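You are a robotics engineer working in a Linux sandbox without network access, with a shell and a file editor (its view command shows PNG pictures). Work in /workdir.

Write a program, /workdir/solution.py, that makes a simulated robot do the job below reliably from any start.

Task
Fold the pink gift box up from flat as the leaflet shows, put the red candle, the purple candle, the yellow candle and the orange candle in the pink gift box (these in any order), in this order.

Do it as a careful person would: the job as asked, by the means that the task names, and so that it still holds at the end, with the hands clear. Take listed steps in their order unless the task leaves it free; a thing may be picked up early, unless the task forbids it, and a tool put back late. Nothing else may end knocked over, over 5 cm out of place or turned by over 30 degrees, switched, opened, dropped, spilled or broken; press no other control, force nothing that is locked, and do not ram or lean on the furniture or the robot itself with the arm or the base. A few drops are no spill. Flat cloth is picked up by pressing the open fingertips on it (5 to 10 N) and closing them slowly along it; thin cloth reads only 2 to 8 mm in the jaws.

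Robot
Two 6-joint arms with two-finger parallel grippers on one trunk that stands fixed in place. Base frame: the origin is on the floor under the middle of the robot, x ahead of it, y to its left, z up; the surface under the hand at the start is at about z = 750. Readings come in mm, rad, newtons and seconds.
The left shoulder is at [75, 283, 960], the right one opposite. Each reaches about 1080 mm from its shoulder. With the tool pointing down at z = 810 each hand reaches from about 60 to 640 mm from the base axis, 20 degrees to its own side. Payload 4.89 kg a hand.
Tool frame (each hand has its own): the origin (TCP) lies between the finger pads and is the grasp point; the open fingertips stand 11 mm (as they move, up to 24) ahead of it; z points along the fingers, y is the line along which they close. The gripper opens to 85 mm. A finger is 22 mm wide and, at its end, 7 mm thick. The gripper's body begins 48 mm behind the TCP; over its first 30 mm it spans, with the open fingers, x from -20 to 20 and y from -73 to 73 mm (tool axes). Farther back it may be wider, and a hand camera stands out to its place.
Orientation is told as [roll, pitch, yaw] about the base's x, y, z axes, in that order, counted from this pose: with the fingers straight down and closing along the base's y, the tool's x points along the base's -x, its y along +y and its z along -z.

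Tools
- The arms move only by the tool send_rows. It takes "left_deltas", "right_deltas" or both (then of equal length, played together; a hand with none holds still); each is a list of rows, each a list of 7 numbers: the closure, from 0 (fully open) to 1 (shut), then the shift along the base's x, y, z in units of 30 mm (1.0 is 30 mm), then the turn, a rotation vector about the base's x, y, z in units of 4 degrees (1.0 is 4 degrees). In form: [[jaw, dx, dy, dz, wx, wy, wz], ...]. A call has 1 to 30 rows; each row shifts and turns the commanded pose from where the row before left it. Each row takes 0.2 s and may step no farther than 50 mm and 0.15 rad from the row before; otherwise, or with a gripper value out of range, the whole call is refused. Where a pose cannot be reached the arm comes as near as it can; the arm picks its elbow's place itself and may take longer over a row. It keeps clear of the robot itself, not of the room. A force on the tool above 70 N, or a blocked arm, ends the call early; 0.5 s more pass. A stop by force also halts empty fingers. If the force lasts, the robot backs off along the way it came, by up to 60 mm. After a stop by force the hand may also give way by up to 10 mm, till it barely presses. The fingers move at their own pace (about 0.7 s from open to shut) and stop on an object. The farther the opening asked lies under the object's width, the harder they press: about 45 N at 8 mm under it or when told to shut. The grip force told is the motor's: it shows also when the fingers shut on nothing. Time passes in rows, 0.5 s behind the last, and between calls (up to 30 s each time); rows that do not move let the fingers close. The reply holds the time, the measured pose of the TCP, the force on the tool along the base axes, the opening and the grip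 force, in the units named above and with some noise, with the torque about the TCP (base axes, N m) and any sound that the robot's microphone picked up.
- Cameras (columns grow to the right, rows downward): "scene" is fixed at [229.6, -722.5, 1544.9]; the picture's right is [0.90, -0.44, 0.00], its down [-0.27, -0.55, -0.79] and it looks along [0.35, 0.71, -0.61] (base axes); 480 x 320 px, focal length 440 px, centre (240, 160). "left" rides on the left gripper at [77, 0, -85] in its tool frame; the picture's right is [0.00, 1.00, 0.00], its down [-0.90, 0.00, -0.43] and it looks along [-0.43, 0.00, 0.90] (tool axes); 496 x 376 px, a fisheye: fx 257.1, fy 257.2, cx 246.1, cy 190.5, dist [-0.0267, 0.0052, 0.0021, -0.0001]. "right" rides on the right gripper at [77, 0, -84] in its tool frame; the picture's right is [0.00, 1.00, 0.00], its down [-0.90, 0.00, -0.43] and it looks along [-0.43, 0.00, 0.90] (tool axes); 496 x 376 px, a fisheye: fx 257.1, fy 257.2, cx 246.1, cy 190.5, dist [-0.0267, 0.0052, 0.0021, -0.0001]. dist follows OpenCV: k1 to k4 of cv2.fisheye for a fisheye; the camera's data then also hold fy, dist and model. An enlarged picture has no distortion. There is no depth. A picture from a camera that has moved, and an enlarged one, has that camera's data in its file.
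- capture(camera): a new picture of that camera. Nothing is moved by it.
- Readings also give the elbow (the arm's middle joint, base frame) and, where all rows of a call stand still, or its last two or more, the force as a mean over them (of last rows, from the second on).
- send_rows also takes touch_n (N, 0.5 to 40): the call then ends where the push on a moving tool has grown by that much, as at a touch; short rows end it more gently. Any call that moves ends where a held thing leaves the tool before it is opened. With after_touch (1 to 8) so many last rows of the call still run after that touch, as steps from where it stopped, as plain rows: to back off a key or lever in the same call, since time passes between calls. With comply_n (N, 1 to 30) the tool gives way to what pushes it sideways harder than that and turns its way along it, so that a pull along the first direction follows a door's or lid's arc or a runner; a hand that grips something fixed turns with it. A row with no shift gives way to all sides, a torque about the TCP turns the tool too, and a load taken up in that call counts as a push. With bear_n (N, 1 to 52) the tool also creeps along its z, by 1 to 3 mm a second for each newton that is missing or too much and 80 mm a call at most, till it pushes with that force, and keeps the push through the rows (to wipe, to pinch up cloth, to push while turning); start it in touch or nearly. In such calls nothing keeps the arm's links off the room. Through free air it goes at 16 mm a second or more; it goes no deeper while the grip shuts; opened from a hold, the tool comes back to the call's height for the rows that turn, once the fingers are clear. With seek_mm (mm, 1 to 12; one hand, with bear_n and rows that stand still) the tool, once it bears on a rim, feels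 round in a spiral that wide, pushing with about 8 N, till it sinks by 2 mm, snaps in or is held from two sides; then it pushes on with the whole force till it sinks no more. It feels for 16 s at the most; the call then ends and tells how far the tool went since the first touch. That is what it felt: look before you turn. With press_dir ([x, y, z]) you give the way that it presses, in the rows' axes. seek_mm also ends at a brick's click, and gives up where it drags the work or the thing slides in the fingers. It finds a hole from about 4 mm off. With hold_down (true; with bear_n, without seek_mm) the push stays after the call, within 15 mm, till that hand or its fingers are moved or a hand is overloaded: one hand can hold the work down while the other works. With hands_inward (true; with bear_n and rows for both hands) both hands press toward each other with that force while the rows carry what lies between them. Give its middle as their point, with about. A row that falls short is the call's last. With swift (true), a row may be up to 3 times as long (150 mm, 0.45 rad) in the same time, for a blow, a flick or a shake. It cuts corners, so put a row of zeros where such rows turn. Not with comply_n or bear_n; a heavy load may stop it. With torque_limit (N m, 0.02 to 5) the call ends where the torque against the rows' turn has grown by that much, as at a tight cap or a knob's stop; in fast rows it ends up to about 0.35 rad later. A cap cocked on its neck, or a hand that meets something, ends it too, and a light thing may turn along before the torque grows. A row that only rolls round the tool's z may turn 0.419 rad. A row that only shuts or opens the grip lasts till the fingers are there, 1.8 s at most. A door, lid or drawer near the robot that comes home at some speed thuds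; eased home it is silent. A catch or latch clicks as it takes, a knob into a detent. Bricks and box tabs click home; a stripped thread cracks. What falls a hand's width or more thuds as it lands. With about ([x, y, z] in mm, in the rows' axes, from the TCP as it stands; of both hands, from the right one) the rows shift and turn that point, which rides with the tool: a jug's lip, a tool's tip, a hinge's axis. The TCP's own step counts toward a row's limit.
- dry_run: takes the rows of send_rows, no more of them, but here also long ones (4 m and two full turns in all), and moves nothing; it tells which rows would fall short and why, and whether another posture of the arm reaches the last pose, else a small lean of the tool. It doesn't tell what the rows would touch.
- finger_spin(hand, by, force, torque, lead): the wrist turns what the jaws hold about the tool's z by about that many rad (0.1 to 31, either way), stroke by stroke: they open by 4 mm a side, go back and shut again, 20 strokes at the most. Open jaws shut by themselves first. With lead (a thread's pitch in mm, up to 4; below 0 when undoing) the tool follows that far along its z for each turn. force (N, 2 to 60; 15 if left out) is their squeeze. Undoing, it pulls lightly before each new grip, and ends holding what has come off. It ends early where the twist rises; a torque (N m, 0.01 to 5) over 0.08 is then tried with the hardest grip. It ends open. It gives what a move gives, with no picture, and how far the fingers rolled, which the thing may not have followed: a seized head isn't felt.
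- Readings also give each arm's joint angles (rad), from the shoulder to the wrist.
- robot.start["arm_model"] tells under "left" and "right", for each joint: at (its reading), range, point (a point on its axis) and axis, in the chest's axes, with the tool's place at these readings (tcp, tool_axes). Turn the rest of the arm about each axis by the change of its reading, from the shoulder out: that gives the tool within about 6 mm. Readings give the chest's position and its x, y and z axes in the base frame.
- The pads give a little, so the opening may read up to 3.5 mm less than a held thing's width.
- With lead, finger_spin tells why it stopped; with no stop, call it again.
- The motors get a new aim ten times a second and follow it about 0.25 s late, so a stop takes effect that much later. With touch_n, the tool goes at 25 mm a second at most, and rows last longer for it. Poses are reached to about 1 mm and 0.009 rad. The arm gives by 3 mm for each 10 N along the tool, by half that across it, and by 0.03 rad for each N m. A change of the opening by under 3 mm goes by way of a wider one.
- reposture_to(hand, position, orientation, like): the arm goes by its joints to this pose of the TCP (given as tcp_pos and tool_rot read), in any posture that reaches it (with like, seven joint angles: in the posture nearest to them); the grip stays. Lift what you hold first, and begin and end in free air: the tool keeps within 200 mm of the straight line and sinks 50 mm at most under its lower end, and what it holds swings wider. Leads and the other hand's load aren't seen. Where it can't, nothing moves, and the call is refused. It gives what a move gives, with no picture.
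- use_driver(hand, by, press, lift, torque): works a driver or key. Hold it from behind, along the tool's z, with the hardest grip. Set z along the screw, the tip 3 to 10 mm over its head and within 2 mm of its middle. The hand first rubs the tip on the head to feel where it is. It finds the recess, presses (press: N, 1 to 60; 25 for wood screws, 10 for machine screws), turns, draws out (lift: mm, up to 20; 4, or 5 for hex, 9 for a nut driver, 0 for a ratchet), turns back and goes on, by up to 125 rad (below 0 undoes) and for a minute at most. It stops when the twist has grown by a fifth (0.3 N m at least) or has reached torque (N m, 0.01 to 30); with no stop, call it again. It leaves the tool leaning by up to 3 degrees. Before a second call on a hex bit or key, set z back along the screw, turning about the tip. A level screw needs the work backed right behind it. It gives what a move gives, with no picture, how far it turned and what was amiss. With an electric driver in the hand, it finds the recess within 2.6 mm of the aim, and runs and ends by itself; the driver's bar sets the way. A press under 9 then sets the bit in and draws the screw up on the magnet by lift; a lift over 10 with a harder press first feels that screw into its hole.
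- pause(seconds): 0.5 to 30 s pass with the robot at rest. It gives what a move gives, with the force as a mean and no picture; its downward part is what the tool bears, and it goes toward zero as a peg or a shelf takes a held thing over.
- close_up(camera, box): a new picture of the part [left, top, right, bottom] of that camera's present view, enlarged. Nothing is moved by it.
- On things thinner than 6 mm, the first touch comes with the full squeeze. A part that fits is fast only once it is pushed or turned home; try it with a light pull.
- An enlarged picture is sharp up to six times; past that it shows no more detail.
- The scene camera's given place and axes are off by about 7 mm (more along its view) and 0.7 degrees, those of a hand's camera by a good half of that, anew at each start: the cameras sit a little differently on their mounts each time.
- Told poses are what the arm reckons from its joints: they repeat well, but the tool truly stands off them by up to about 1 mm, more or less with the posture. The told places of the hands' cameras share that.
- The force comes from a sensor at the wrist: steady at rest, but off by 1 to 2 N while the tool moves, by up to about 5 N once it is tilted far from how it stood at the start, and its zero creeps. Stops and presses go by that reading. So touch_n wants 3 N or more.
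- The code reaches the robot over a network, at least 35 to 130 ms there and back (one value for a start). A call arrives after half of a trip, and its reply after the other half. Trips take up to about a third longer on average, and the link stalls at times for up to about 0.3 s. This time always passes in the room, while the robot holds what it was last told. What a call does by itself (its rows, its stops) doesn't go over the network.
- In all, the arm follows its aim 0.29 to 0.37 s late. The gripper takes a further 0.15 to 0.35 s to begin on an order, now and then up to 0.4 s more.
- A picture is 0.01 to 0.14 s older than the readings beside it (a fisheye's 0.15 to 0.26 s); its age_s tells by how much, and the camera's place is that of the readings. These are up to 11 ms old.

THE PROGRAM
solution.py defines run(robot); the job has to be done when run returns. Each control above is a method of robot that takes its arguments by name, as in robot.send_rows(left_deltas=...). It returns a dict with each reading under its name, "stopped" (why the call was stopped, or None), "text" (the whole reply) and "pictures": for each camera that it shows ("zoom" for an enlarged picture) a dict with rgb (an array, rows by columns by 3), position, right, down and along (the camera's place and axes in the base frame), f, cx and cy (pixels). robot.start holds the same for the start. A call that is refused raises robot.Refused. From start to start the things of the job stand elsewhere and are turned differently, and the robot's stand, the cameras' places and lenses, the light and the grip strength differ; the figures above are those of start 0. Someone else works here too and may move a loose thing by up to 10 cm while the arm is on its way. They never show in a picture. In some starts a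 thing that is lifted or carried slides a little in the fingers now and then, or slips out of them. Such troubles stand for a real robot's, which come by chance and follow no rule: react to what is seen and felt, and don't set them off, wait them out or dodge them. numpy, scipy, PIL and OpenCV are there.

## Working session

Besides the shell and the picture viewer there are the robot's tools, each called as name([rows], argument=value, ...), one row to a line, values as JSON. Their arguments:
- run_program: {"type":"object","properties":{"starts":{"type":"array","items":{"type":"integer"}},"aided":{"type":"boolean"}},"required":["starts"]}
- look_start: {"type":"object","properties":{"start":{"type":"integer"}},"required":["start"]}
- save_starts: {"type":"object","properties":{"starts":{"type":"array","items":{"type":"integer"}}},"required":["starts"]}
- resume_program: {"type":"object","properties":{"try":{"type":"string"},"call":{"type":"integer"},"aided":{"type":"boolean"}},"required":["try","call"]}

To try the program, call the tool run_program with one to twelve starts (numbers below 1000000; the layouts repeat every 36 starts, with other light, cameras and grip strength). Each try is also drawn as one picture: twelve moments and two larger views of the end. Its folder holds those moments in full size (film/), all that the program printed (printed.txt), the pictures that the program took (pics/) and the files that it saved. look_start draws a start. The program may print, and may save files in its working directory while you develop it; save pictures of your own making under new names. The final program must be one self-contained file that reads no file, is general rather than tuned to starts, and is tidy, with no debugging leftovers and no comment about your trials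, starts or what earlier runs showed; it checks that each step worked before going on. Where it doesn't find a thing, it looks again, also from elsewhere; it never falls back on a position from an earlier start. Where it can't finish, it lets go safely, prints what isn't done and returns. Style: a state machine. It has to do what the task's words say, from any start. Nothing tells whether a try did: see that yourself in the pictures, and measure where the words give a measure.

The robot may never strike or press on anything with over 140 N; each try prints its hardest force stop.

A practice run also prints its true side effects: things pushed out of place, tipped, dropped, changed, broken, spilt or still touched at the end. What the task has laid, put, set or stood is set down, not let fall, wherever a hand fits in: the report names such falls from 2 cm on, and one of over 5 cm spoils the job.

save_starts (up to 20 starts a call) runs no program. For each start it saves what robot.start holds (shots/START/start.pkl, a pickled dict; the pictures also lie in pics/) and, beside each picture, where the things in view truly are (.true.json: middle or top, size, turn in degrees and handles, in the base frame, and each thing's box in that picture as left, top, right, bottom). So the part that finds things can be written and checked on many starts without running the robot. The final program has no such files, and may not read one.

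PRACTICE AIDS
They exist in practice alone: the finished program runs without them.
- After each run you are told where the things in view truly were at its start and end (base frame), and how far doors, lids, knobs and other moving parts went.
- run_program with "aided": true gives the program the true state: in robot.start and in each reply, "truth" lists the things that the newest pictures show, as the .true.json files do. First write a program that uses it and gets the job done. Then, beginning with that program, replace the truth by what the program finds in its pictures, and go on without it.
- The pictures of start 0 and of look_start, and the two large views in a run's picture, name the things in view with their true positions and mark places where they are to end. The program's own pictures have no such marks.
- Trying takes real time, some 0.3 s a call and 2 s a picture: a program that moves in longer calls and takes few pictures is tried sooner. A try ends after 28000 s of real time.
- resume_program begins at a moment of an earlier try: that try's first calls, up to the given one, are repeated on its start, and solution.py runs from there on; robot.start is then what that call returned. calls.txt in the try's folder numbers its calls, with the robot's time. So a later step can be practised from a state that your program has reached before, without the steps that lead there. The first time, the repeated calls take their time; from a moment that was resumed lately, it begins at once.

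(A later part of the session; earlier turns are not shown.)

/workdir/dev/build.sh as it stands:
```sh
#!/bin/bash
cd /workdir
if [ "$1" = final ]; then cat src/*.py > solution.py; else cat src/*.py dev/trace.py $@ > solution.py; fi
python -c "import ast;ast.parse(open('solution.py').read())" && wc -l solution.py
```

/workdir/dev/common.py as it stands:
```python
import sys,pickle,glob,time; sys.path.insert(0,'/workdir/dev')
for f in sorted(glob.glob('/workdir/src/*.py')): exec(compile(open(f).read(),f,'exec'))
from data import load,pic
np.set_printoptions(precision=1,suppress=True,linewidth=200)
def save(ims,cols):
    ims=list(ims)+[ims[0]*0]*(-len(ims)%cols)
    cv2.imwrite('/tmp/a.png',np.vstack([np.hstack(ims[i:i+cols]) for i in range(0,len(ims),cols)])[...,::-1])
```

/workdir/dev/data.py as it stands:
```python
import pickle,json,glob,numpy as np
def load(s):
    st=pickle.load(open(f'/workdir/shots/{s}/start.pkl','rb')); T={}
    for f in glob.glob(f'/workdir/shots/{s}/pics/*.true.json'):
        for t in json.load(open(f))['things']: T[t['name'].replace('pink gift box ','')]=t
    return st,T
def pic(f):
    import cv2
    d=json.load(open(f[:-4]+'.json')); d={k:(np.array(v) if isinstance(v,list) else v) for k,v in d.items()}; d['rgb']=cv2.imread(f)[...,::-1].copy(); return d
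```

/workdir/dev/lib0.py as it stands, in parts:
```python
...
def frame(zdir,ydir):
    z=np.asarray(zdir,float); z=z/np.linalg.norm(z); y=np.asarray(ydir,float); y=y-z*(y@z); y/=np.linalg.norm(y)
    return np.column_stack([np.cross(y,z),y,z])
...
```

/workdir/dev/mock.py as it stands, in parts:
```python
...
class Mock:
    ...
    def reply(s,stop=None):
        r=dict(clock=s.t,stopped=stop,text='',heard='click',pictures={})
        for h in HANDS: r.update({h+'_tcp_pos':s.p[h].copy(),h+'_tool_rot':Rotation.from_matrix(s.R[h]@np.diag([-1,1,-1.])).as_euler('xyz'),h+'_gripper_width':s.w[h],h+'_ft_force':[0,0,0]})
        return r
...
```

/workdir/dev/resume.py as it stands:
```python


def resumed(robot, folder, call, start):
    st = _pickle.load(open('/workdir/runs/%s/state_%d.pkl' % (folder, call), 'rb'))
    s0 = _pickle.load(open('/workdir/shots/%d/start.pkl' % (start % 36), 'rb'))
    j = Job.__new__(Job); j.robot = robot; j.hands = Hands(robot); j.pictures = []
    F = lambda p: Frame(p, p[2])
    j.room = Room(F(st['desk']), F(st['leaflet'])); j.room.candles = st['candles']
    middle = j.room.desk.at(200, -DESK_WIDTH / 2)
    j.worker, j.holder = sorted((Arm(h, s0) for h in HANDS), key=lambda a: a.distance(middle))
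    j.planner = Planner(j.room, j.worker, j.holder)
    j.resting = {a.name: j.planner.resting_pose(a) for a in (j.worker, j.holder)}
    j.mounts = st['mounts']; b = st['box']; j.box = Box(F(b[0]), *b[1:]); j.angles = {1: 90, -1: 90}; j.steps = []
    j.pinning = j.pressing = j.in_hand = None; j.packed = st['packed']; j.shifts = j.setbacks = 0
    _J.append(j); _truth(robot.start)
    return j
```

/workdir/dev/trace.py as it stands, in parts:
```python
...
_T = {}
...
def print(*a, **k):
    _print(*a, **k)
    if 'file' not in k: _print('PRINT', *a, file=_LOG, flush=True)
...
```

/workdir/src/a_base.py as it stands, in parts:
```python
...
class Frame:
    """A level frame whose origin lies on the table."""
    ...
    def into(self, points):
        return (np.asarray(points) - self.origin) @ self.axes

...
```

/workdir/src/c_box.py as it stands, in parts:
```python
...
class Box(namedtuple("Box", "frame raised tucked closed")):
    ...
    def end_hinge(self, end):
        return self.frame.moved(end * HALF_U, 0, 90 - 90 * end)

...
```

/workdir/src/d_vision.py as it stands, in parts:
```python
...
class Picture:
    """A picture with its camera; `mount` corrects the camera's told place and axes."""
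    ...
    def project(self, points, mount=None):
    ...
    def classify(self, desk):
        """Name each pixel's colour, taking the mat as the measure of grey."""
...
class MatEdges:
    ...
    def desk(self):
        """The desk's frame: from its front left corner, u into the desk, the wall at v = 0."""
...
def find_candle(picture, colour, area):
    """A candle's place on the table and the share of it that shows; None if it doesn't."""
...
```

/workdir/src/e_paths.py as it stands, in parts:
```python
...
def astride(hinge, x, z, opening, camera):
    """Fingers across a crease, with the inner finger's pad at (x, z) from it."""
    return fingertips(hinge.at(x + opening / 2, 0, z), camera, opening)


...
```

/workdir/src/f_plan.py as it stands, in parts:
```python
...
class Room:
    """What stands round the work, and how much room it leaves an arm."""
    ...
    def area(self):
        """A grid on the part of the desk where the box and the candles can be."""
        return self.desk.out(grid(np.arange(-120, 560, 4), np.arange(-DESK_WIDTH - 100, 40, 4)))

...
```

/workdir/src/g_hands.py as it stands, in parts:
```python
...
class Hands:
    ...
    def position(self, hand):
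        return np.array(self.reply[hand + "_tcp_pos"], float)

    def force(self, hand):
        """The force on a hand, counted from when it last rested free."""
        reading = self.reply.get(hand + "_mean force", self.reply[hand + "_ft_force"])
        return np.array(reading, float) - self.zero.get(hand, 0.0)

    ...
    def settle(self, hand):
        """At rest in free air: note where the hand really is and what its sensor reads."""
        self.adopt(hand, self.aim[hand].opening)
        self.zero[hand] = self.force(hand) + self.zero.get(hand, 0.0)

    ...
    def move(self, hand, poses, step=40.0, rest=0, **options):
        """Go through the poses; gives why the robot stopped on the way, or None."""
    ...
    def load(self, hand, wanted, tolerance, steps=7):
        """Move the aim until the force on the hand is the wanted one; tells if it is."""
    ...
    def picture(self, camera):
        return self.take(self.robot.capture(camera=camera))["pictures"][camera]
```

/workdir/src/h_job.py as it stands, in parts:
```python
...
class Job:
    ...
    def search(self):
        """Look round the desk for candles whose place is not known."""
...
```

run_program(starts=[2,22,1,6,14,33], aided=true)

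```text
start 2: the program ran to its end; ended at 774 s after 295 calls; force stops 1, the hardest at 70 N; side effects: none; picture: runs/042_start2/film.png
truly, at the start (base frame, mm): pink gift box middle [822.0, -457.0, 751.0], turned -139.0 degrees; red candle middle [1006.0, -243.0, 769.0], turned 10.0 degrees; pink gift box inside top [825.0, -460.0, 753.0], turned -139.0 degrees; purple candle middle [867.0, -182.0, 769.0], turned -86.0 degrees; yellow candle middle [486.0, -486.0, 769.0], turned 11.0 degrees; orange candle middle [572.0, -563.0, 769.0], turned 92.0 degrees; green t-shirt middle [414.0, -801.0, 781.0], its own corners (two of the hem, then the upper outer ends) [[370.0, -805.0, 752.0], [419.0, -772.0, 751.0], [452.0, -718.0, 751.0], [406.0, -861.0, 751.0]], the middle of its top edge [473.0, -770.0, 769.0], 20% lying open; pink gift box right inner wall middle [683.0, -577.0, 751.0], turned to 0.0 degrees (shut 90.0, open 0.0); pink gift box right wall top middle [705.0, -558.0, 751.0], turned to 0.0 degrees (shut 90.0, open 0.0); pink gift box right front ear middle [668.0, -469.0, 751.0], turned to 0.0 degrees (shut 90.0, open 0.0); pink gift box right outer wall middle [727.0, -539.0, 751.0], turned to 0.0 degrees (shut 90.0, open 0.0); pink gift box right back ear middle [788.0, -608.0, 751.0], turned to 0.0 degrees (shut 90.0, open 0.0)
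truly, at the end (base frame, mm): pink gift box middle [753.0, -370.0, 751.0], turned -81.0 degrees; red candle middle [763.0, -425.0, 772.0], turned -80.0 degrees; pink gift box inside top [757.0, -370.0, 753.0], turned -81.0 degrees; purple candle middle [723.0, -374.0, 772.0], turned -86.0 degrees; yellow candle middle [745.0, -316.0, 772.0], turned -49.0 degrees; orange candle middle [784.0, -365.0, 772.0], turned 122.0 degrees; green t-shirt middle [414.0, -801.0, 781.0], its own corners (two of the hem, then the upper outer ends) [[370.0, -805.0, 752.0], [419.0, -772.0, 751.0], [452.0, -718.0, 751.0], [406.0, -861.0, 751.0]], the middle of its top edge [473.0, -770.0, 769.0], 20% lying open
truly, parts that move: pink gift box right inner wall turns from 90 (shut) to 0 (open) degrees: 0 at the start, -0.1 to 108.3 on the way, 95.7 at the end; pink gift box right wall top turns from 90 (shut) to 0 (open) degrees: 0 at the start, -0.1 to 98.9 on the way, 83.4 at the end; pink gift box right front ear turns from 90 (shut) to 0 (open) degrees: 0 at the start, -27.9 to 144.3 on the way, 89.6 at the end; pink gift box right outer wall turns from 90 (shut) to 0 (open) degrees: 0 at the start, 0 to 90.5 on the way, 89.5 at the end; pink gift box right back ear turns from 90 (shut) to 0 (open) degrees: 0 at the start, -27.9 to 143.3 on the way, 89.5 at the end; pink gift box front wall turns from 90 (shut) to 0 (open) degrees: 0 at the start, 0 to 146.7 on the way, 89.3 at the end; pink gift box back wall turns from 90 (shut) to 0 (open) degrees: 0 at the start, 0 to 146.8 on the way, 86 at the end; pink gift box left front ear turns from 90 (shut) to 0 (open) degrees: 0 at the start, -27.9 to 139.8 on the way, 89.6 at the end
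done
t 774.1 real 1380

start 22: the program ran to its end; ended at 685 s after 269 calls; force stops 0; side effects: none; picture: runs/042_start22/film.png
truly, at the start (base frame, mm): pink gift box middle [790.0, 341.0, 751.0], turned 96.0 degrees; red candle middle [926.0, 596.0, 769.0], turned -149.0 degrees; pink gift box inside top [787.0, 340.0, 753.0], turned 96.0 degrees; purple candle middle [694.0, 590.0, 769.0], turned -154.0 degrees; yellow candle middle [679.0, -66.0, 769.0], turned -17.0 degrees; orange candle middle [763.0, -29.0, 769.0], turned 92.0 degrees; pink gift box right back ear middle [687.0, 455.0, 751.0], turned to 0.0 degrees (shut 90.0, open 0.0); pink gift box left back ear middle [712.0, 208.0, 751.0], turned to 0.0 degrees (shut 90.0, open 0.0); pink gift box back wall middle [698.0, 331.0, 751.0], turned to 0.0 degrees (shut 90.0, open 0.0); pink gift box right inner wall middle [772.0, 524.0, 751.0], turned to 0.0 degrees (shut 90.0, open 0.0); pink gift box left inner wall middle [809.0, 157.0, 751.0], turned to 0.0 degrees (shut 90.0, open 0.0); pink gift box right wall top middle [775.0, 495.0, 751.0], turned to 0.0 degrees (shut 90.0, open 0.0); pink gift box right outer wall middle [778.0, 465.0, 751.0], turned to 0.0 degrees (shut 90.0, open 0.0); pink gift box left wall top middle [806.0, 187.0, 751.0], turned to 0.0 degrees (shut 90.0, open 0.0); pink gift box left outer wall middle [803.0, 216.0, 751.0], turned to 0.0 degrees (shut 90.0, open 0.0); green t-shirt middle [810.0, -224.0, 781.0], its own corners (two of the hem, then the upper outer ends) [[781.0, -258.0, 752.0], [792.0, -200.0, 751.0], [777.0, -138.0, 751.0], [846.0, -272.0, 751.0]], the middle of its top edge [829.0, -160.0, 769.0], 20% lying open
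truly, at the end (base frame, mm): pink gift box middle [785.0, 289.0, 751.0], turned -132.0 degrees; red candle middle [823.0, 333.0, 772.0], turned 170.0 degrees; pink gift box inside top [788.0, 286.0, 753.0], turned -132.0 degrees; purple candle middle [810.0, 268.0, 772.0], turned 101.0 degrees; yellow candle middle [749.0, 249.0, 772.0], turned 59.0 degrees; orange candle middle [761.0, 311.0, 772.0], turned 93.0 degrees
truly, parts that move: pink gift box right back ear turns from 90 (shut) to 0 (open) degrees: 0 at the start, -42.8 to 144.8 on the way, 89.6 at the end; pink gift box left back ear turns from 90 (shut) to 0 (open) degrees: 0 at the start, -42.8 to 148 on the way, 89.6 at the end; pink gift box back wall turns from 90 (shut) to 0 (open) degrees: 0 at the start, 0 to 150.3 on the way, 89.2 at the end; pink gift box right inner wall turns from 90 (shut) to 0 (open) degrees: 0 at the start, 0 to 108.8 on the way, 98 at the end; pink gift box left inner wall turns from 90 (shut) to 0 (open) degrees: 0 at the start, 0 to 108.7 on the way, 98 at the end; pink gift box right wall top turns from 90 (shut) to 0 (open) degrees: 0 at the start, 0 to 98.1 on the way, 81.1 at the end; pink gift box right outer wall turns from 90 (shut) to 0 (open) degrees: 0 at the start, 0 to 90.5 on the way, 89.5 at the end; pink gift box left wall top turns from 90 (shut) to 0 (open) degrees: 0 at the start, 0 to 98.8 on the way, 81.1 at the end
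done
t 685.3 real 1183

start 1: the program ran to its end; ended at 664 s after 264 calls; force stops 0; side effects: none; picture: runs/042_start1/film.png
truly, at the start (base frame, mm): pink gift box middle [695.0, -394.0, 751.0], turned -107.0 degrees; red candle middle [648.0, -190.0, 769.0], turned 79.0 degrees; pink gift box inside top [699.0, -395.0, 753.0], turned -107.0 degrees; purple candle middle [733.0, -149.0, 769.0], turned 71.0 degrees; yellow candle middle [574.0, -643.0, 769.0], turned 65.0 degrees; orange candle middle [418.0, -614.0, 769.0], turned 8.0 degrees; green t-shirt middle [308.0, -766.0, 781.0], its own corners (two of the hem, then the upper outer ends) [[264.0, -770.0, 752.0], [313.0, -737.0, 751.0], [346.0, -683.0, 751.0], [300.0, -826.0, 751.0]], the middle of its top edge [367.0, -734.0, 769.0], 20% lying open; pink gift box left front ear middle [645.0, -247.0, 751.0], turned to 0.0 degrees (shut 90.0, open 0.0); pink gift box left inner wall middle [751.0, -218.0, 751.0], turned to 0.0 degrees (shut 90.0, open 0.0); pink gift box left wall top middle [742.0, -246.0, 751.0], turned to 0.0 degrees (shut 90.0, open 0.0); pink gift box left outer wall middle [733.0, -274.0, 751.0], turned to 0.0 degrees (shut 90.0, open 0.0); pink gift box front wall middle [606.0, -366.0, 751.0], turned to 0.0 degrees (shut 90.0, open 0.0); pink gift box left back ear middle [820.0, -302.0, 751.0], turned to 0.0 degrees (shut 90.0, open 0.0); white laundry tray middle [559.0, -1051.0, 790.0], turned -135.0 degrees
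truly, at the end (base frame, mm): pink gift box middle [662.0, -387.0, 751.0], turned -178.0 degrees; red candle middle [662.0, -355.0, 772.0], turned 124.0 degrees; pink gift box inside top [662.0, -391.0, 753.0], turned -178.0 degrees; purple candle middle [664.0, -421.0, 772.0], turned -18.0 degrees; yellow candle middle [607.0, -390.0, 772.0], turned 110.0 degrees; orange candle middle [723.0, -385.0, 772.0], turned 52.0 degrees; green t-shirt middle [308.0, -766.0, 781.0], its own corners (two of the hem, then the upper outer ends) [[264.0, -770.0, 752.0], [313.0, -737.0, 751.0], [346.0, -683.0, 751.0], [300.0, -826.0, 751.0]], the middle of its top edge [367.0, -734.0, 769.0], 20% lying open; pink gift box right back ear middle [569.0, -429.0, 779.0], turned to 89.5 degrees (shut 90.0, open 0.0); pink gift box right wall top middle [567.0, -391.0, 805.0], turned to 88.5 degrees (shut 90.0, open 0.0); pink gift box right outer wall middle [564.0, -391.0, 778.0], turned to 89.4 degrees (shut 90.0, open 0.0); pink gift box right inner wall middle [571.0, -390.0, 779.0], turned to 90.7 degrees (shut 90.0, open 0.0); pink gift box right front ear middle [566.0, -353.0, 777.0], turned to 89.6 degrees (shut 90.0, open 0.0)
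truly, parts that move: pink gift box left front ear turns from 90 (shut) to 0 (open) degrees: 0 at the start, -46.7 to 145.8 on the way, 89.6 at the end; pink gift box left inner wall turns from 90 (shut) to 0 (open) degrees: 0 at the start, 0 to 108.6 on the way, 96.1 at the end; pink gift box left wall top turns from 90 (shut) to 0 (open) degrees: 0 at the start, 0 to 98.5 on the way, 83.1 at the end; pink gift box left outer wall turns from 90 (shut) to 0 (open) degrees: 0 at the start, 0 to 90.5 on the way, 89.5 at the end; pink gift box front wall turns from 90 (shut) to 0 (open) degrees: 0 at the start, 0 to 151.4 on the way, 89.3 at the end; pink gift box left back ear turns from 90 (shut) to 0 (open) degrees: 0 at the start, -27.9 to 141.5 on the way, 89.5 at the end; pink gift box right front ear turns from 90 (shut) to 0 (open) degrees: 0 at the start, -46.7 to 144.9 on the way, 89.6 at the end; pink gift box right outer wall turns from 90 (shut) to 0 (open) degrees: 0 at the start, 0 to 90.5 on the way, 89.4 at the end
done
t 663.8 real 1194

start 6: the program ran to its end; ended at 787 s after 287 calls; force stops 0; side effects: none; picture: runs/042_start6/film.png
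truly, at the start (base frame, mm): pink gift box middle [598.0, 263.0, 751.0], turned -92.0 degrees; red candle middle [516.0, 489.0, 769.0], turned 12.0 degrees; pink gift box inside top [602.0, 263.0, 753.0], turned -92.0 degrees; purple candle middle [749.0, 429.0, 769.0], turned -78.0 degrees; yellow candle middle [533.0, -81.0, 769.0], turned 114.0 degrees; orange candle middle [635.0, -108.0, 769.0], turned 7.0 degrees; pink gift box left front ear middle [511.0, 391.0, 751.0], turned to 0.0 degrees (shut 90.0, open 0.0); pink gift box front wall middle [505.0, 267.0, 751.0], turned to 0.0 degrees (shut 90.0, open 0.0); pink gift box right inner wall middle [591.0, 79.0, 751.0], turned to 0.0 degrees (shut 90.0, open 0.0); pink gift box right wall top middle [592.0, 109.0, 751.0], turned to 0.0 degrees (shut 90.0, open 0.0); pink gift box left outer wall middle [603.0, 388.0, 751.0], turned to 0.0 degrees (shut 90.0, open 0.0); pink gift box left wall top middle [604.0, 418.0, 751.0], turned to 0.0 degrees (shut 90.0, open 0.0); pink gift box left inner wall middle [606.0, 447.0, 751.0], turned to 0.0 degrees (shut 90.0, open 0.0); pink gift box right outer wall middle [593.0, 139.0, 751.0], turned to 0.0 degrees (shut 90.0, open 0.0); green t-shirt middle [559.0, -324.0, 781.0], its own corners (two of the hem, then the upper outer ends) [[531.0, -358.0, 752.0], [542.0, -300.0, 751.0], [527.0, -238.0, 751.0], [596.0, -372.0, 751.0]], the middle of its top edge [579.0, -260.0, 769.0], 20% lying open; pink gift box right back ear middle [685.0, 135.0, 751.0], turned to 0.0 degrees (shut 90.0, open 0.0)
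truly, at the end (base frame, mm): pink gift box middle [568.0, 201.0, 751.0], turned -1.0 degrees; red candle middle [568.0, 234.0, 772.0], turned 28.0 degrees; pink gift box inside top [568.0, 205.0, 753.0], turned -1.0 degrees; purple candle middle [513.0, 202.0, 772.0], turned -3.0 degrees; yellow candle middle [567.0, 171.0, 772.0], turned 84.0 degrees; orange candle middle [623.0, 202.0, 772.0], turned 37.0 degrees; pink gift box left wall top middle [473.0, 203.0, 805.0], turned to 84.1 degrees (shut 90.0, open 0.0); pink gift box left outer wall middle [469.0, 203.0, 778.0], turned to 89.5 degrees (shut 90.0, open 0.0); pink gift box left inner wall middle [476.0, 203.0, 779.0], turned to 95.1 degrees (shut 90.0, open 0.0); pink gift box back wall middle [569.0, 269.0, 778.0], turned to 86.1 degrees (shut 90.0, open 0.0); pink gift box front wall middle [567.0, 134.0, 778.0], turned to 88.9 degrees (shut 90.0, open 0.0); pink gift box right wall top middle [663.0, 199.0, 805.0], turned to 85.9 degrees (shut 90.0, open 0.0); pink gift box right inner wall middle [659.0, 199.0, 779.0], turned to 93.3 degrees (shut 90.0, open 0.0); pink gift box right outer wall middle [666.0, 199.0, 778.0], turned to 89.5 degrees (shut 90.0, open 0.0)
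truly, parts that move: pink gift box left front ear turns from 90 (shut) to 0 (open) degrees: 0 at the start, -48.3 to 142.2 on the way, 89.6 at the end; pink gift box front wall turns from 90 (shut) to 0 (open) degrees: 0 at the start, 0 to 151.8 on the way, 88.9 at the end; pink gift box right inner wall turns from 90 (shut) to 0 (open) degrees: 0 at the start, 0 to 107.2 on the way, 93.3 at the end; pink gift box right wall top turns from 90 (shut) to 0 (open) degrees: 0 at the start, -0.1 to 99.2 on the way, 85.9 at the end; pink gift box left outer wall turns from 90 (shut) to 0 (open) degrees: 0 at the start, -0.1 to 90.5 on the way, 89.5 at the end; pink gift box left wall top turns from 90 (shut) to 0 (open) degrees: 0 at the start, 0 to 98.5 on the way, 84.1 at the end; pink gift box left inner wall turns from 90 (shut) to 0 (open) degrees: 0 at the start, 0 to 105.7 on the way, 95.1 at the end; pink gift box right outer wall turns from 90 (shut) to 0 (open) degrees: 0 at the start, 0 to 90.5 on the way, 89.5 at the end
done
t 787.3 real 1351

start 14: the program ran to its end; ended at 879 s after 358 calls; force stops 0; side effects: none; picture: runs/042_start14/film.png
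truly, at the start (base frame, mm): pink gift box middle [718.0, -355.0, 751.0], turned 54.0 degrees; red candle middle [1091.0, -240.0, 769.0], turned -24.0 degrees; pink gift box inside top [715.0, -353.0, 753.0], turned 54.0 degrees; purple candle middle [943.0, -284.0, 769.0], turned 174.0 degrees; yellow candle middle [488.0, -454.0, 769.0], turned -11.0 degrees; orange candle middle [424.0, -509.0, 769.0], turned -44.0 degrees; green t-shirt middle [379.0, -695.0, 781.0], its own corners (two of the hem, then the upper outer ends) [[335.0, -699.0, 752.0], [384.0, -666.0, 751.0], [416.0, -612.0, 751.0], [370.0, -755.0, 751.0]], the middle of its top edge [438.0, -664.0, 769.0], 20% lying open; pink gift box left inner wall middle [610.0, -505.0, 751.0], turned to 0.0 degrees (shut 90.0, open 0.0); pink gift box left wall top middle [627.0, -481.0, 751.0], turned to 0.0 degrees (shut 90.0, open 0.0); pink gift box left back ear middle [571.0, -403.0, 751.0], turned to 0.0 degrees (shut 90.0, open 0.0); pink gift box right back ear middle [716.0, -201.0, 751.0], turned to 0.0 degrees (shut 90.0, open 0.0); pink gift box left outer wall middle [645.0, -457.0, 751.0], turned to 0.0 degrees (shut 90.0, open 0.0); pink gift box back wall middle [642.0, -301.0, 751.0], turned to 0.0 degrees (shut 90.0, open 0.0); pink gift box left front ear middle [719.0, -510.0, 751.0], turned to 0.0 degrees (shut 90.0, open 0.0); pink gift box right outer wall middle [791.0, -254.0, 751.0], turned to 0.0 degrees (shut 90.0, open 0.0); pink gift box right wall top middle [808.0, -230.0, 751.0], turned to 0.0 degrees (shut 90.0, open 0.0)
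truly, at the end (base frame, mm): pink gift box middle [689.0, -327.0, 751.0], turned 5.0 degrees; red candle middle [1091.0, -240.0, 769.0], turned -24.0 degrees; pink gift box inside top [689.0, -323.0, 753.0], turned 5.0 degrees; purple candle middle [694.0, -361.0, 772.0], turned 99.0 degrees; yellow candle middle [687.0, -296.0, 772.0], turned 79.0 degrees; orange candle middle [634.0, -334.0, 772.0], turned -14.0 degrees; green t-shirt middle [379.0, -695.0, 781.0], its own corners (two of the hem, then the upper outer ends) [[335.0, -699.0, 752.0], [384.0, -666.0, 751.0], [416.0, -612.0, 751.0], [370.0, -755.0, 751.0]], the middle of its top edge [438.0, -664.0, 769.0], 20% lying open
truly, parts that move: pink gift box left inner wall turns from 90 (shut) to 0 (open) degrees: 0 at the start, 0 to 108.9 on the way, 93.3 at the end; pink gift box left wall top turns from 90 (shut) to 0 (open) degrees: 0 at the start, 0 to 98.1 on the way, 85.9 at the end; pink gift box left back ear turns from 90 (shut) to 0 (open) degrees: 0 at the start, -49.5 to 142.2 on the way, 89.6 at the end; pink gift box right back ear turns from 90 (shut) to 0 (open) degrees: 0 at the start, -49.5 to 145.4 on the way, 89.6 at the end; pink gift box left outer wall turns from 90 (shut) to 0 (open) degrees: 0 at the start, 0 to 90.5 on the way, 89.5 at the end; pink gift box back wall turns from 90 (shut) to 0 (open) degrees: 0 at the start, 0 to 152.1 on the way, 89.4 at the end; pink gift box left front ear turns from 90 (shut) to 0 (open) degrees: 0 at the start, -27.9 to 140.5 on the way, 89.5 at the end; pink gift box right outer wall turns from 90 (shut) to 0 (open) degrees: 0 at the start, 0 to 90.5 on the way, 89.5 at the end
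setback in fold_ears: an ear is not turned in
setback in pack: the red candle is gone
setback in pack: the red candle is gone
setback in pack: the red candle is gone
setback in pack: the red candle is gone
setback in pack: the red candle is gone
setback in pack: the red candle is gone
setback in pack: the red candle is gone
setback in pack: the red candle is gone
setback in pack: the red candle is gone
setback in pack: the red candle is gone
setback in pack: the red candle is gone
setback in pack: the red candle is gone
setback in pack: the red candle is gone
setback in pack: the red candle is gone
not done: the red candle is not in the box
t 878.7 real 1476

start 33: the program ran to its end; ended at 791 s after 309 calls; force stops 0; side effects: none; picture: runs/042_start33/film.png
truly, at the start (base frame, mm): pink gift box middle [803.0, -337.0, 751.0], turned -138.0 degrees; red candle middle [802.0, -130.0, 769.0], turned -55.0 degrees; pink gift box inside top [805.0, -340.0, 753.0], turned -138.0 degrees; purple candle middle [873.0, -80.0, 769.0], turned 44.0 degrees; yellow candle middle [521.0, -494.0, 769.0], turned 42.0 degrees; orange candle middle [795.0, -559.0, 769.0], turned -124.0 degrees; green t-shirt middle [414.0, -731.0, 781.0], its own corners (two of the hem, then the upper outer ends) [[370.0, -735.0, 752.0], [419.0, -701.0, 751.0], [452.0, -647.0, 751.0], [406.0, -790.0, 751.0]], the middle of its top edge [473.0, -699.0, 769.0], 20% lying open; pink gift box left front ear middle [834.0, -186.0, 751.0], turned to 0.0 degrees (shut 90.0, open 0.0); pink gift box right inner wall middle [665.0, -460.0, 751.0], turned to 0.0 degrees (shut 90.0, open 0.0); pink gift box front wall middle [741.0, -268.0, 751.0], turned to 0.0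 degrees (shut 90.0, open 0.0); pink gift box right wall top middle [687.0, -441.0, 751.0], turned to 0.0 degrees (shut 90.0, open 0.0); pink gift box right outer wall middle [709.0, -421.0, 751.0], turned to 0.0 degrees (shut 90.0, open 0.0); pink gift box right front ear middle [649.0, -352.0, 751.0], turned to 0.0 degrees (shut 90.0, open 0.0); pink gift box right back ear middle [771.0, -489.0, 751.0], turned to 0.0 degrees (shut 90.0, open 0.0); pink gift box left outer wall middle [896.0, -254.0, 751.0], turned to 0.0 degrees (shut 90.0, open 0.0); pink gift box left wall top middle [918.0, -234.0, 751.0], turned to 0.0 degrees (shut 90.0, open 0.0)
truly, at the end (base frame, mm): pink gift box middle [782.0, -322.0, 751.0], turned -91.0 degrees; red candle middle [813.0, -323.0, 772.0], turned -69.0 degrees; pink gift box inside top [786.0, -322.0, 753.0], turned -91.0 degrees; purple candle middle [751.0, -321.0, 772.0], turned 29.0 degrees; yellow candle middle [782.0, -376.0, 772.0], turned 132.0 degrees; orange candle middle [784.0, -264.0, 772.0], turned -49.0 degrees; green t-shirt middle [414.0, -731.0, 781.0], its own corners (two of the hem, then the upper outer ends) [[370.0, -735.0, 752.0], [419.0, -701.0, 751.0], [452.0, -647.0, 751.0], [406.0, -790.0, 751.0]], the middle of its top edge [473.0, -699.0, 769.0], 20% lying open
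truly, parts that move: pink gift box left front ear turns from 90 (shut) to 0 (open) degrees: 0 at the start, -27.9 to 139.7 on the way, 89.6 at the end; pink gift box right inner wall turns from 90 (shut) to 0 (open) degrees: 0 at the start, 0 to 108.7 on the way, 94.6 at the end; pink gift box front wall turns from 90 (shut) to 0 (open) degrees: 0 at the start, 0 to 146.7 on the way, 89.4 at the end; pink gift box right wall top turns from 90 (shut) to 0 (open) degrees: 0 at the start, 0 to 98.3 on the way, 84.5 at the end; pink gift box right outer wall turns from 90 (shut) to 0 (open) degrees: 0 at the start, 0 to 90.5 on the way, 89.5 at the end; pink gift box right front ear turns from 90 (shut) to 0 (open) degrees: 0 at the start, -27.9 to 145.5 on the way, 89.6 at the end; pink gift box right back ear turns from 90 (shut) to 0 (open) degrees: 0 at the start, -27.9 to 142.9 on the way, 89.5 at the end; pink gift box left outer wall turns from 90 (shut) to 0 (open) degrees: 0 at the start, 0 to 90.3 on the way, 89.5 at the end
done
t 790.9 real 1337
```

```bash
cd /workdir; L=$(grep -n 'astride(hinge, -5, 48' solution.py | cut -d: -f1); for s in 2 22 1 6 14 33; do grep -A1 "fold_flap:$L" runs/042_start$s/log.txt | grep -v '^--' | sed 's/stroke.*W/W/; s/ H \[[^]]*\]//; s/[a-z]*e=[-0-9]* //g; s/[bf]w=[0-9]* //g; s/[lr]ow=[0-9]* //g' | cut -c1-140; done; grep -h 'STOP' runs/042_*/log.txt | grep -v set_down | sed 's/bw=.*STOP//' | cut -c1-210;  grep -h 'locate' runs/042_*/log.txt | grep -o 'age.*' | cut -c1-7 | sort | uniq -c | sort -rn | head -3
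```

```text
   #168 t449.4 W [93.6  0.8 79.8] [-2.  -0.6 15.1] w0.0 liw=97 lwt=82 click, click 
   #169 t450.8 W [ 93.1   0.6 104.3] [0.2 0.1 0. ] w0.0 liw=97 lwt=83  
   #226 t622.8 W [-91.9   0.1  79.8] [-1.8  0.1 13.8] w0.0 liw=96 lwt=83 riw=96 rwt=83 click, click 
   #227 t624.2 W [-92.    0.4 104.3] [ 0.   0.1 -0.2] w0.0 liw=96 lwt=83 riw=96 rwt=83  
   #142 t376.6 W [92.2 -0.7 79.4] [-1.8 -0.5 12.4] w0.0 riw=98 rwt=81 click, click 
   #143 t377.8 W [ 91.5  -0.4 104.7] [-0.8 -0.1 -1.5] w0.0 riw=98 rwt=81  
   #199 t537.6 W [-94.3   0.9  79.5] [-1.3  0.7 12.8] w0.0 liw=98 lwt=81 riw=98 rwt=81 click, click 
   #200 t538.9 W [-93.6   0.2 105.5] [ 0.3 -0.2 -0.8] w0.0 liw=98 lwt=81 riw=98 rwt=81  
   #141 t362.7 W [-92.5  -0.5  79.5] [-2.3  0.7 16.2] w0.0 riw=91 rwt=89 click, click 
   #142 t364.1 W [-92.7  -0.4 104.6] [ 0.2 -0.2 -0.7] w0.0 riw=91 rwt=89  
   #195 t519.3 W [93.4 -0.3 79.9] [-3.5 -0.6 14.1] w0.0 liw=96 lwt=83 riw=91 rwt=88 click, click 
   #196 t520.6 W [ 93.6  -0.3 104.3] [-0.3  0.2 -0.7] w0.0 liw=96 lwt=83 riw=91 rwt=88  
   #164 t480.6 W [94.9 -0.1 80.2] [-3.2  1.1 16.9] w0.0 liw=95 lwt=84 click, click 
   #165 t481.9 W [ 94.5  -0.1 104.2] [-0.6  0.3 -0.4] w0.0 liw=95 lwt=84  
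   #218 t641.0 W [-94.    0.3  79.9] [-3.1  2.  16. ] w0.0 liw=95 lwt=84 riw=94 rwt=86 click, click 
   #219 t642.3 W [-93.5   0.4 104.3] [-0.3  0.3 -0.3] w0.0 liw=95 lwt=84 riw=93 rwt=86  
   #126 t342.1 W [-92.3  -0.4  79.8] [-1.6 -0.7 16.1] w0.0 liw=93 lwt=86 click, click 
   #127 t343.4 W [-92.2  -0.1 104.4] [ 0.9 -0.8 -0.7] w0.0 liw=93 lwt=86  
   #223 t604.7 W [93.5 -0.1 80.1] [-2.  -1.4 13.3] w0.0 liw=93 lwt=86 riw=97 rwt=82 click, click 
   #224 t606.0 W [ 93.   -0.5 104.6] [ 0.1 -0.8  0. ] w0.0 liw=93 lwt=86 riw=97 rwt=82  
   #167 t445.6 W [92.7  2.  79.5] [-2.6  1.9 12.7] w0.0 liw=98 lwt=81 click, click 
   #168 t447.0 W [ 93.1   1.6 103.9] [-0.1  0.1 -1. ] w0.0 liw=98 lwt=81  
   #240 t642.3 W [-92.8  -0.5  79. ] [-4.8  0.2 14.2] w0.0 liw=98 lwt=81 riw=95 rwt=84 click, click 
   #241 t643.8 W [-93.1  -0.5 103.7] [-0.2 -0.1 -0.9] w0.0 liw=98 lwt=81 riw=95 rwt=84  
   #127 t336.2 stroke:1472<fold_ears:1541<_run_code:88 W [60.7 76.6 60.1] [7.2 5.  0.4] w0.0 H [-3.1  2.3 39.4]  stopped in row 9 (left hand): the force on the tool passed its limit at 70 N (the readings are fr
    210 age 0 
      6 age 0 [
```

```bash
cd /workdir; grep -B7 -m1 'PRINT setback in fold_ears' runs/042_start14/log.txt | cut -c1-200;  grep -B7 -m1 'PRINT setback in pack' runs/042_start14/log.txt | sed 's/bw=.*//' | cut -c1-200; ls runs/042_start14/pics/*.png | xargs -n1 basename | tr '\n' ' ' | sed 's/_right.png//g'; grep capture runs/042_start14/calls.txt | awk '{printf $1" "}'
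```

```text
   #175 t466.2 stroke:1472<fold_ears:1537<_run_code:88 W [109.2 -24.5  54.7] [ 0.3  0.7 -1. ] w0.0 H [ 0.3 -1.7 35.4] bw=90 fw=86 lbe=90 lfe=90 liw=93 low=90 lwt=86 rbe=85 rfe=90  
   #176 t468.9 travel:1255<view:1288<look_at_box:1318 W [ 11.2 -11.1 254.1] [-0.5  0.2 -0.3] w0.0 H [ 0.2 -1.6 35.7] bw=90 fw=86 lbe=90 lfe=90 liw=93 low=90 lwt=86 rbe=85 rfe=85  
  candles r[393. -71.]e3 p[  89. -144.]e0 y[ 122. -651.]e1 o[ 119. -737.]e5
  locate [-1, 1] [(-1, -1), (-1, 1), (1, -1), (1, 1)] [-1] [ 690.6 -329.     5.5] ang [93.  87.9] n 82 score 12670 err [ 0.4 -0.1] -0.5 age 0 
  locate [-1, 1] [(-1, -1), (-1, 1), (1, 1)] [-1] [ 690.5 -329.     5.5] ang [93.  87.9] n 80 score 12512 err [ 0.5 -0.1] -0.5 age 0 
  locate [-1, 1] [(-1, -1), (-1, 1), (1, -1)] [-1] [ 690.5 -329.1    5.5] ang [92.9 88.1] n 77 score 12684 err [0.5 0.1] -0.5 age 0 
  locate [-1, 1] [(-1, -1), (-1, 1)] [-1] [ 690.5 -329.1    5.5] ang [92.9 88. ] n 76 score 12457 err [0.5 0.1] -0.5 age 0 
PRINT setback in fold_ears: an ear is not turned in
  candles r[393. -71.]e3 p[ 203. -440.]e2 y[ 148. -397.]e3 o[ 139. -464.]e1
  locate [-1, 1] [(-1, -1), (-1, 1), (1, -1), (1, 1)] [-1, 1] [ 689.9 -330.2    5.6] ang [89.8 92.2] n 94 score 9593 err [-0.6  3.2] -0.6 age 0 
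STATE decide #274 t711
STATE pack #274 t711
   #275 t716.9 travel:1255<take_candle:1593<carry:1630 W [ 22.8  19.8 245.6] [-0.   0.3 -0.3] w72.9 H [-0.1 -0.7  0.5] 
   #276 t721.3 travel:1255<take_candle:1593<carry:1630 W [400.4  54.1 111.4] [-0.1  0.6 -0.5] w72.9 H [ 0.  -1.4  1.1] 
  candles r[393. -71.]e3 p[ 203. -440.]e2 y[ 148. -397.]e3 o[ 139. -464.]e1
PRINT setback in pack: the red candle is gone
000_left.png 000 000_scene.png 004 007 009 022 047 051 063 074 099 102 114 136 162 166 168 171 182 192 202 215 221 231 244 269 273 275 278 289 291 294 304 307 310 320 324 328 330 334 336 340 342 347 349 353 355 359 361 365 367 372 374 378 380 384 386 390 393 397 399 403 405 3 5 7 16 34 37 46 55 75 78 88 106 129 132 134 137 147 156 165 177 182 191 203 226 229 231 234 244 246 249 259 261 264 274 277 281 283 287 289 293 295 299 301 305 307 311 313 317 319 323 325 329 331 335 337 341 343 347 349 353 355 
```

```bash
cd /workdir; cat > /tmp/v1.py <<'EOF'
exec(open('/workdir/dev/common.py').read())
R='/workdir/runs/042_start14/'
st=pickle.load(open(R+'state_274.pkl','rb')); F=lambda p:Frame(p,p[2]); room=Room(F(st['desk']),F(st['leaflet']))
P=Picture(pic(R+'pics/324_right.png'),st['mounts']['right']).classify(room.desk)
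print(find_candle(P,'red',room.area()), room.desk.into(P.position), P.project(st['candles']['red']+20*Z))
pal=np.array([(128,128,128),(200,190,160),(255,170,190),(160,90,90),(255,0,0),(130,0,200),(255,220,0),(255,120,0),(150,110,40),(0,200,200),(0,0,0)],np.uint8)
save([P.data['rgb'],pal[P.labels]],2)
EOF
python /tmp/v1.py; grep -h 'locate' runs/042_*/log.txt | python -c "
import sys,re,numpy as np,collections
D=collections.defaultdict(list)
for l in sys.stdin:
    m=re.search(r'locate (\[.*?\]) (\[.*?\]) (\[.*?\]) .* err \[(.*?)\] (\S+)',l)
    if m: D[(len(eval(m[1])),len(eval(m[3])))].append([*map(float,m[4].split()),float(m[5])])
for k,v in sorted(D.items()):
    v=np.abs(v); print(k,len(v),'median',np.median(v,0).round(1),'p90',np.percentile(v,90,0).round(1),'max',v.max(0))"
```

```text
None [389.5 -76.4 227.2] [249.1 254.8]
(0, 0) 22 median [0.4 0.4 0.2] p90 [1.5 1.  0.7] max [1.6 1.  0.7]
(1, 0) 29 median [0.8 0.4 0.2] p90 [1.7 1.1 0.6] max [2.1 1.2 0.7]
(2, 0) 56 median [0.9 0.9 0.3] p90 [61.5  6.5  1. ] max [118.6  16.3   5.2]
(2, 1) 61 median [0.4 0.7 0.3] p90 [1.5 3.1 0.5] max [16.   5.6  0.7]
(2, 2) 48 median [0.2 1.  0.2] p90 [0.6 1.9 0.6] max [1.2 5.4 0.6]
```

View /tmp/a.png

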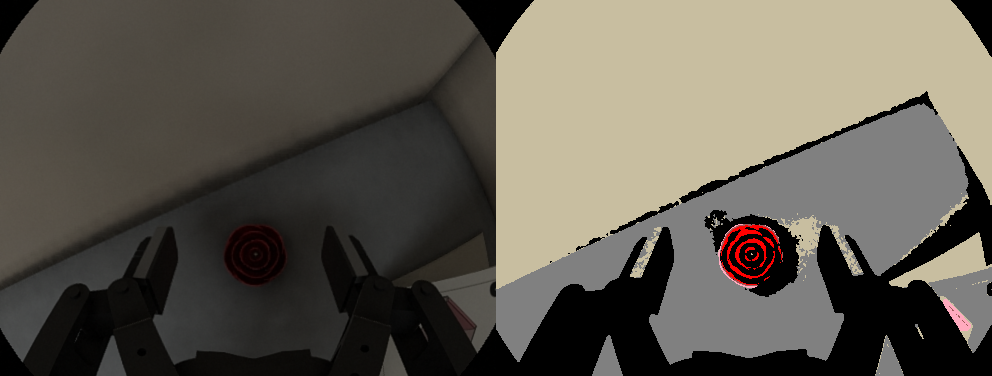

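```bash
cd /workdir; grep 'STATE' runs/042_start22/log.txt | tr '\n' ' '; cat > /tmp/x1.py <<'EOF'


def run(robot):
    j = resumed(robot, '042_start22', STATECALL, 22); H = j.hands; hand = j.worker.name
    hinge = j.box.end_hinge(1); cam = H.aim[hand].camera
    def show(tag):
        H.picture(hand); print(tag, H.force(hand), j.box.frame.into(H.position(hand)), {k: t['now'] for k, t in _T.items() if 'right' in k and 'ear' not in k}, H.reply.get('heard'))
    H.settle(hand)
    print({k: j.box.frame.into(t['centre']) for k, t in _T.items() if 'candle' not in k and 'shirt' not in k})
    for x, z in ((-5, 48), (-5, 46), (-5, 44), (-9, 48), (-9, 46), (-9, 44)):
        H.move(hand, [astride(hinge, x, 62, 0, cam)], step=6, rest=1)
        H.move(hand, [astride(hinge, x, z, 0, cam)], step=2, rest=4); show((x, z))
        H.move(hand, [astride(hinge, x, 62, 0, cam)], step=6, rest=3); show('up')
EOF
C=$(grep -m1 'STATE fold_flap' runs/042_start22/log.txt | sed 's/.*#//; s/ .*//'); sed -i "s/STATECALL/$C/" /tmp/x1.py; dev/build.sh dev/resume.py /tmp/x1.py
```

```text
STATE survey #0 t0 STATE decide #7 t18 STATE search #7 t18 STATE decide #11 t30 STATE pin #11 t30 STATE fold_wall #20 t52 STATE look #39 t97 STATE decide #43 t109 STATE drag #43 t109 STATE look #50 t127 STATE decide #52 t131 STATE pin #52 t131 STATE fold_wall #63 t158 STATE look #82 t203 STATE decide #86 t217 STATE drag #86 t217 STATE look #93 t241 STATE decide #95 t245 STATE pin #95 t245 STATE fold_ears #103 t267 STATE fold_flap #122 t319 STATE look #145 t380 STATE decide #149 t393 STATE drag #149 t393 STATE look #157 t417 STATE decide #159 t420 STATE pin #159 t420 STATE fold_ears #168 t443 STATE fold_flap #180 t481 STATE look #202 t541 STATE decide #206 t553 STATE pack #206 t553 STATE look #219 t581 STATE decide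 #221 t583 STATE pack #221 t583 STATE look #234 t611 STATE decide #236 t613 STATE pack #236 t613 STATE look #249 t642 STATE decide #251 t646 STATE pack #251 t646 STATE look #264 t676 STATE decide #266 t679 STATE pack #266 t679 STATE finish #266 t679 1796 solution.py
```

resume_program(try="042_start22", call=143, aided=true)

```text
start 22: the program crashed; ended at 378 s after 0 calls; force stops 0; side effects: gift box is still touched; picture: runs/043_start22/film.png
truly, at the start (base frame, mm): pink gift box middle [790.0, 341.0, 751.0], turned 96.0 degrees; red candle middle [926.0, 596.0, 769.0], turned -149.0 degrees; pink gift box inside top [787.0, 340.0, 753.0], turned 96.0 degrees; purple candle middle [694.0, 590.0, 769.0], turned -154.0 degrees; yellow candle middle [679.0, -66.0, 769.0], turned -17.0 degrees; orange candle middle [763.0, -29.0, 769.0], turned 92.0 degrees; pink gift box right back ear middle [687.0, 455.0, 751.0], turned to 0.0 degrees (shut 90.0, open 0.0); pink gift box left back ear middle [712.0, 208.0, 751.0], turned to 0.0 degrees (shut 90.0, open 0.0); pink gift box back wall middle [698.0, 331.0, 751.0], turned to 0.0 degrees (shut 90.0, open 0.0); pink gift box right inner wall middle [772.0, 524.0, 751.0], turned to 0.0 degrees (shut 90.0, open 0.0); pink gift box left inner wall middle [809.0, 157.0, 751.0], turned to 0.0 degrees (shut 90.0, open 0.0); pink gift box right wall top middle [775.0, 495.0, 751.0], turned to 0.0 degrees (shut 90.0, open 0.0); pink gift box right outer wall middle [778.0, 465.0, 751.0], turned to 0.0 degrees (shut 90.0, open 0.0); pink gift box left wall top middle [806.0, 187.0, 751.0], turned to 0.0 degrees (shut 90.0, open 0.0); pink gift box left outer wall middle [803.0, 216.0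, 751.0], turned to 0.0 degrees (shut 90.0, open 0.0); green t-shirt middle [810.0, -224.0, 781.0], its own corners (two of the hem, then the upper outer ends) [[781.0, -258.0, 752.0], [792.0, -200.0, 751.0], [777.0, -138.0, 751.0], [846.0, -272.0, 751.0]], the middle of its top edge [829.0, -160.0, 769.0], 20% lying open
truly, at the end (base frame, mm): pink gift box middle [785.0, 297.0, 751.0], turned 48.0 degrees; red candle middle [926.0, 596.0, 769.0], turned -149.0 degrees; purple candle middle [694.0, 590.0, 769.0], turned -154.0 degrees; yellow candle middle [679.0, -66.0, 769.0], turned -17.0 degrees; orange candle middle [763.0, -29.0, 769.0], turned 92.0 degrees; pink gift box right wall top middle [849.0, 368.0, 805.0], turned to 81.0 degrees (shut 90.0, open 0.0); pink gift box right inner wall middle [847.0, 365.0, 779.0], turned to 98.1 degrees (shut 90.0, open 0.0); pink gift box right outer wall middle [852.0, 370.0, 778.0], turned to 89.5 degrees (shut 90.0, open 0.0); pink gift box left outer wall middle [701.0, 205.0, 752.0], turned to 0.8 degrees (shut 90.0, open 0.0); pink gift box front wall middle [836.0, 251.0, 778.0], turned to 86.0 degrees (shut 90.0, open 0.0); pink gift box right back ear middle [821.0, 393.0, 778.0], turned to 89.5 degrees (shut 90.0, open 0.0); pink gift box back wall middle [735.0, 343.0, 778.0], turned to 86.9 degrees (shut 90.0, open 0.0); pink gift box right front ear middle [878.0, 341.0, 779.0], turned to 89.5 degrees (shut 90.0, open 0.0); pink gift box left front ear middle [756.0, 156.0, 776.0], turned to -12.0 degrees (shut 90.0, open 0.0); pink gift box left back ear middle [645.0, 259.0, 776.0], turned to -20.1 degrees (shut 90.0, open 0.0); pink gift box left wall top middle [681.0, 183.0, 752.0], turned to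 -0.0 degrees (shut 90.0, open 0.0)
truly, parts that move: pink gift box right back ear turns from 90 (shut) to 0 (open) degrees: 0 at the start, -42.8 to 144.8 on the way, 89.5 at the end; pink gift box left back ear turns from 90 (shut) to 0 (open) degrees: 0 at the start, -42.8 to 0 on the way, -20.1 at the end; pink gift box back wall turns from 90 (shut) to 0 (open) degrees: 0 at the start, 0 to 150.3 on the way, 86.9 at the end; pink gift box right inner wall turns from 90 (shut) to 0 (open) degrees: 0 at the start, 0 to 108.8 on the way, 98.1 at the end; pink gift box left inner wall turns from 90 (shut) to 0 (open) degrees: 0 at the start, 0 to 0 on the way, -0 at the end; pink gift box right wall top turns from 90 (shut) to 0 (open) degrees: 0 at the start, 0 to 98.1 on the way, 81 at the end; pink gift box right outer wall turns from 90 (shut) to 0 (open) degrees: 0 at the start, 0 to 90.5 on the way, 89.5 at the end; pink gift box left wall top turns from 90 (shut) to 0 (open) degrees: 0 at the start, 0 to 0 on the way, -0 at the end
Traceback (most recent call last):
  File "solution.py", line 1792, in run
    print({k: j.box.frame.into(t['centre']) for k, t in _T.items() if 'candle' not in k and 'shirt' not in k})
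                               ~^^^^^^^^^^
KeyError: 'centre'
```

```bash
cd /workdir; sed -i "s/if 'candle' not in k and 'shirt' not in k}/if 'centre' in t and 'candle' not in k and 'shirt' not in k}/" /tmp/x1.py; sed -i "s/{k: t\['now'\] for k, t in _T.items() if 'right' in k and 'ear' not in k}/{k: t.get('now') for k, t in _T.items() if 'right' in k and 'ear' not in k}/" /tmp/x1.py; cat /tmp/x1.py; dev/build.sh dev/resume.py /tmp/x1.py
```

```text
def run(robot):
    j = resumed(robot, '042_start22', 122, 22); H = j.hands; hand = j.worker.name
    hinge = j.box.end_hinge(1); cam = H.aim[hand].camera
    def show(tag):
        H.picture(hand); print(tag, H.force(hand), j.box.frame.into(H.position(hand)), {k: t.get('now') for k, t in _T.items() if 'right' in k and 'ear' not in k}, H.reply.get('heard'))
    H.settle(hand)
    print({k: j.box.frame.into(t['centre']) for k, t in _T.items() if 'centre' in t and 'candle' not in k and 'shirt' not in k})
    for x, z in ((-5, 48), (-5, 46), (-5, 44), (-9, 48), (-9, 46), (-9, 44)):
        H.move(hand, [astride(hinge, x, 62, 0, cam)], step=6, rest=1)
        H.move(hand, [astride(hinge, x, z, 0, cam)], step=2, rest=4); show((x, z))
        H.move(hand, [astride(hinge, x, 62, 0, cam)], step=6, rest=3); show('up')
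1796 solution.py
```

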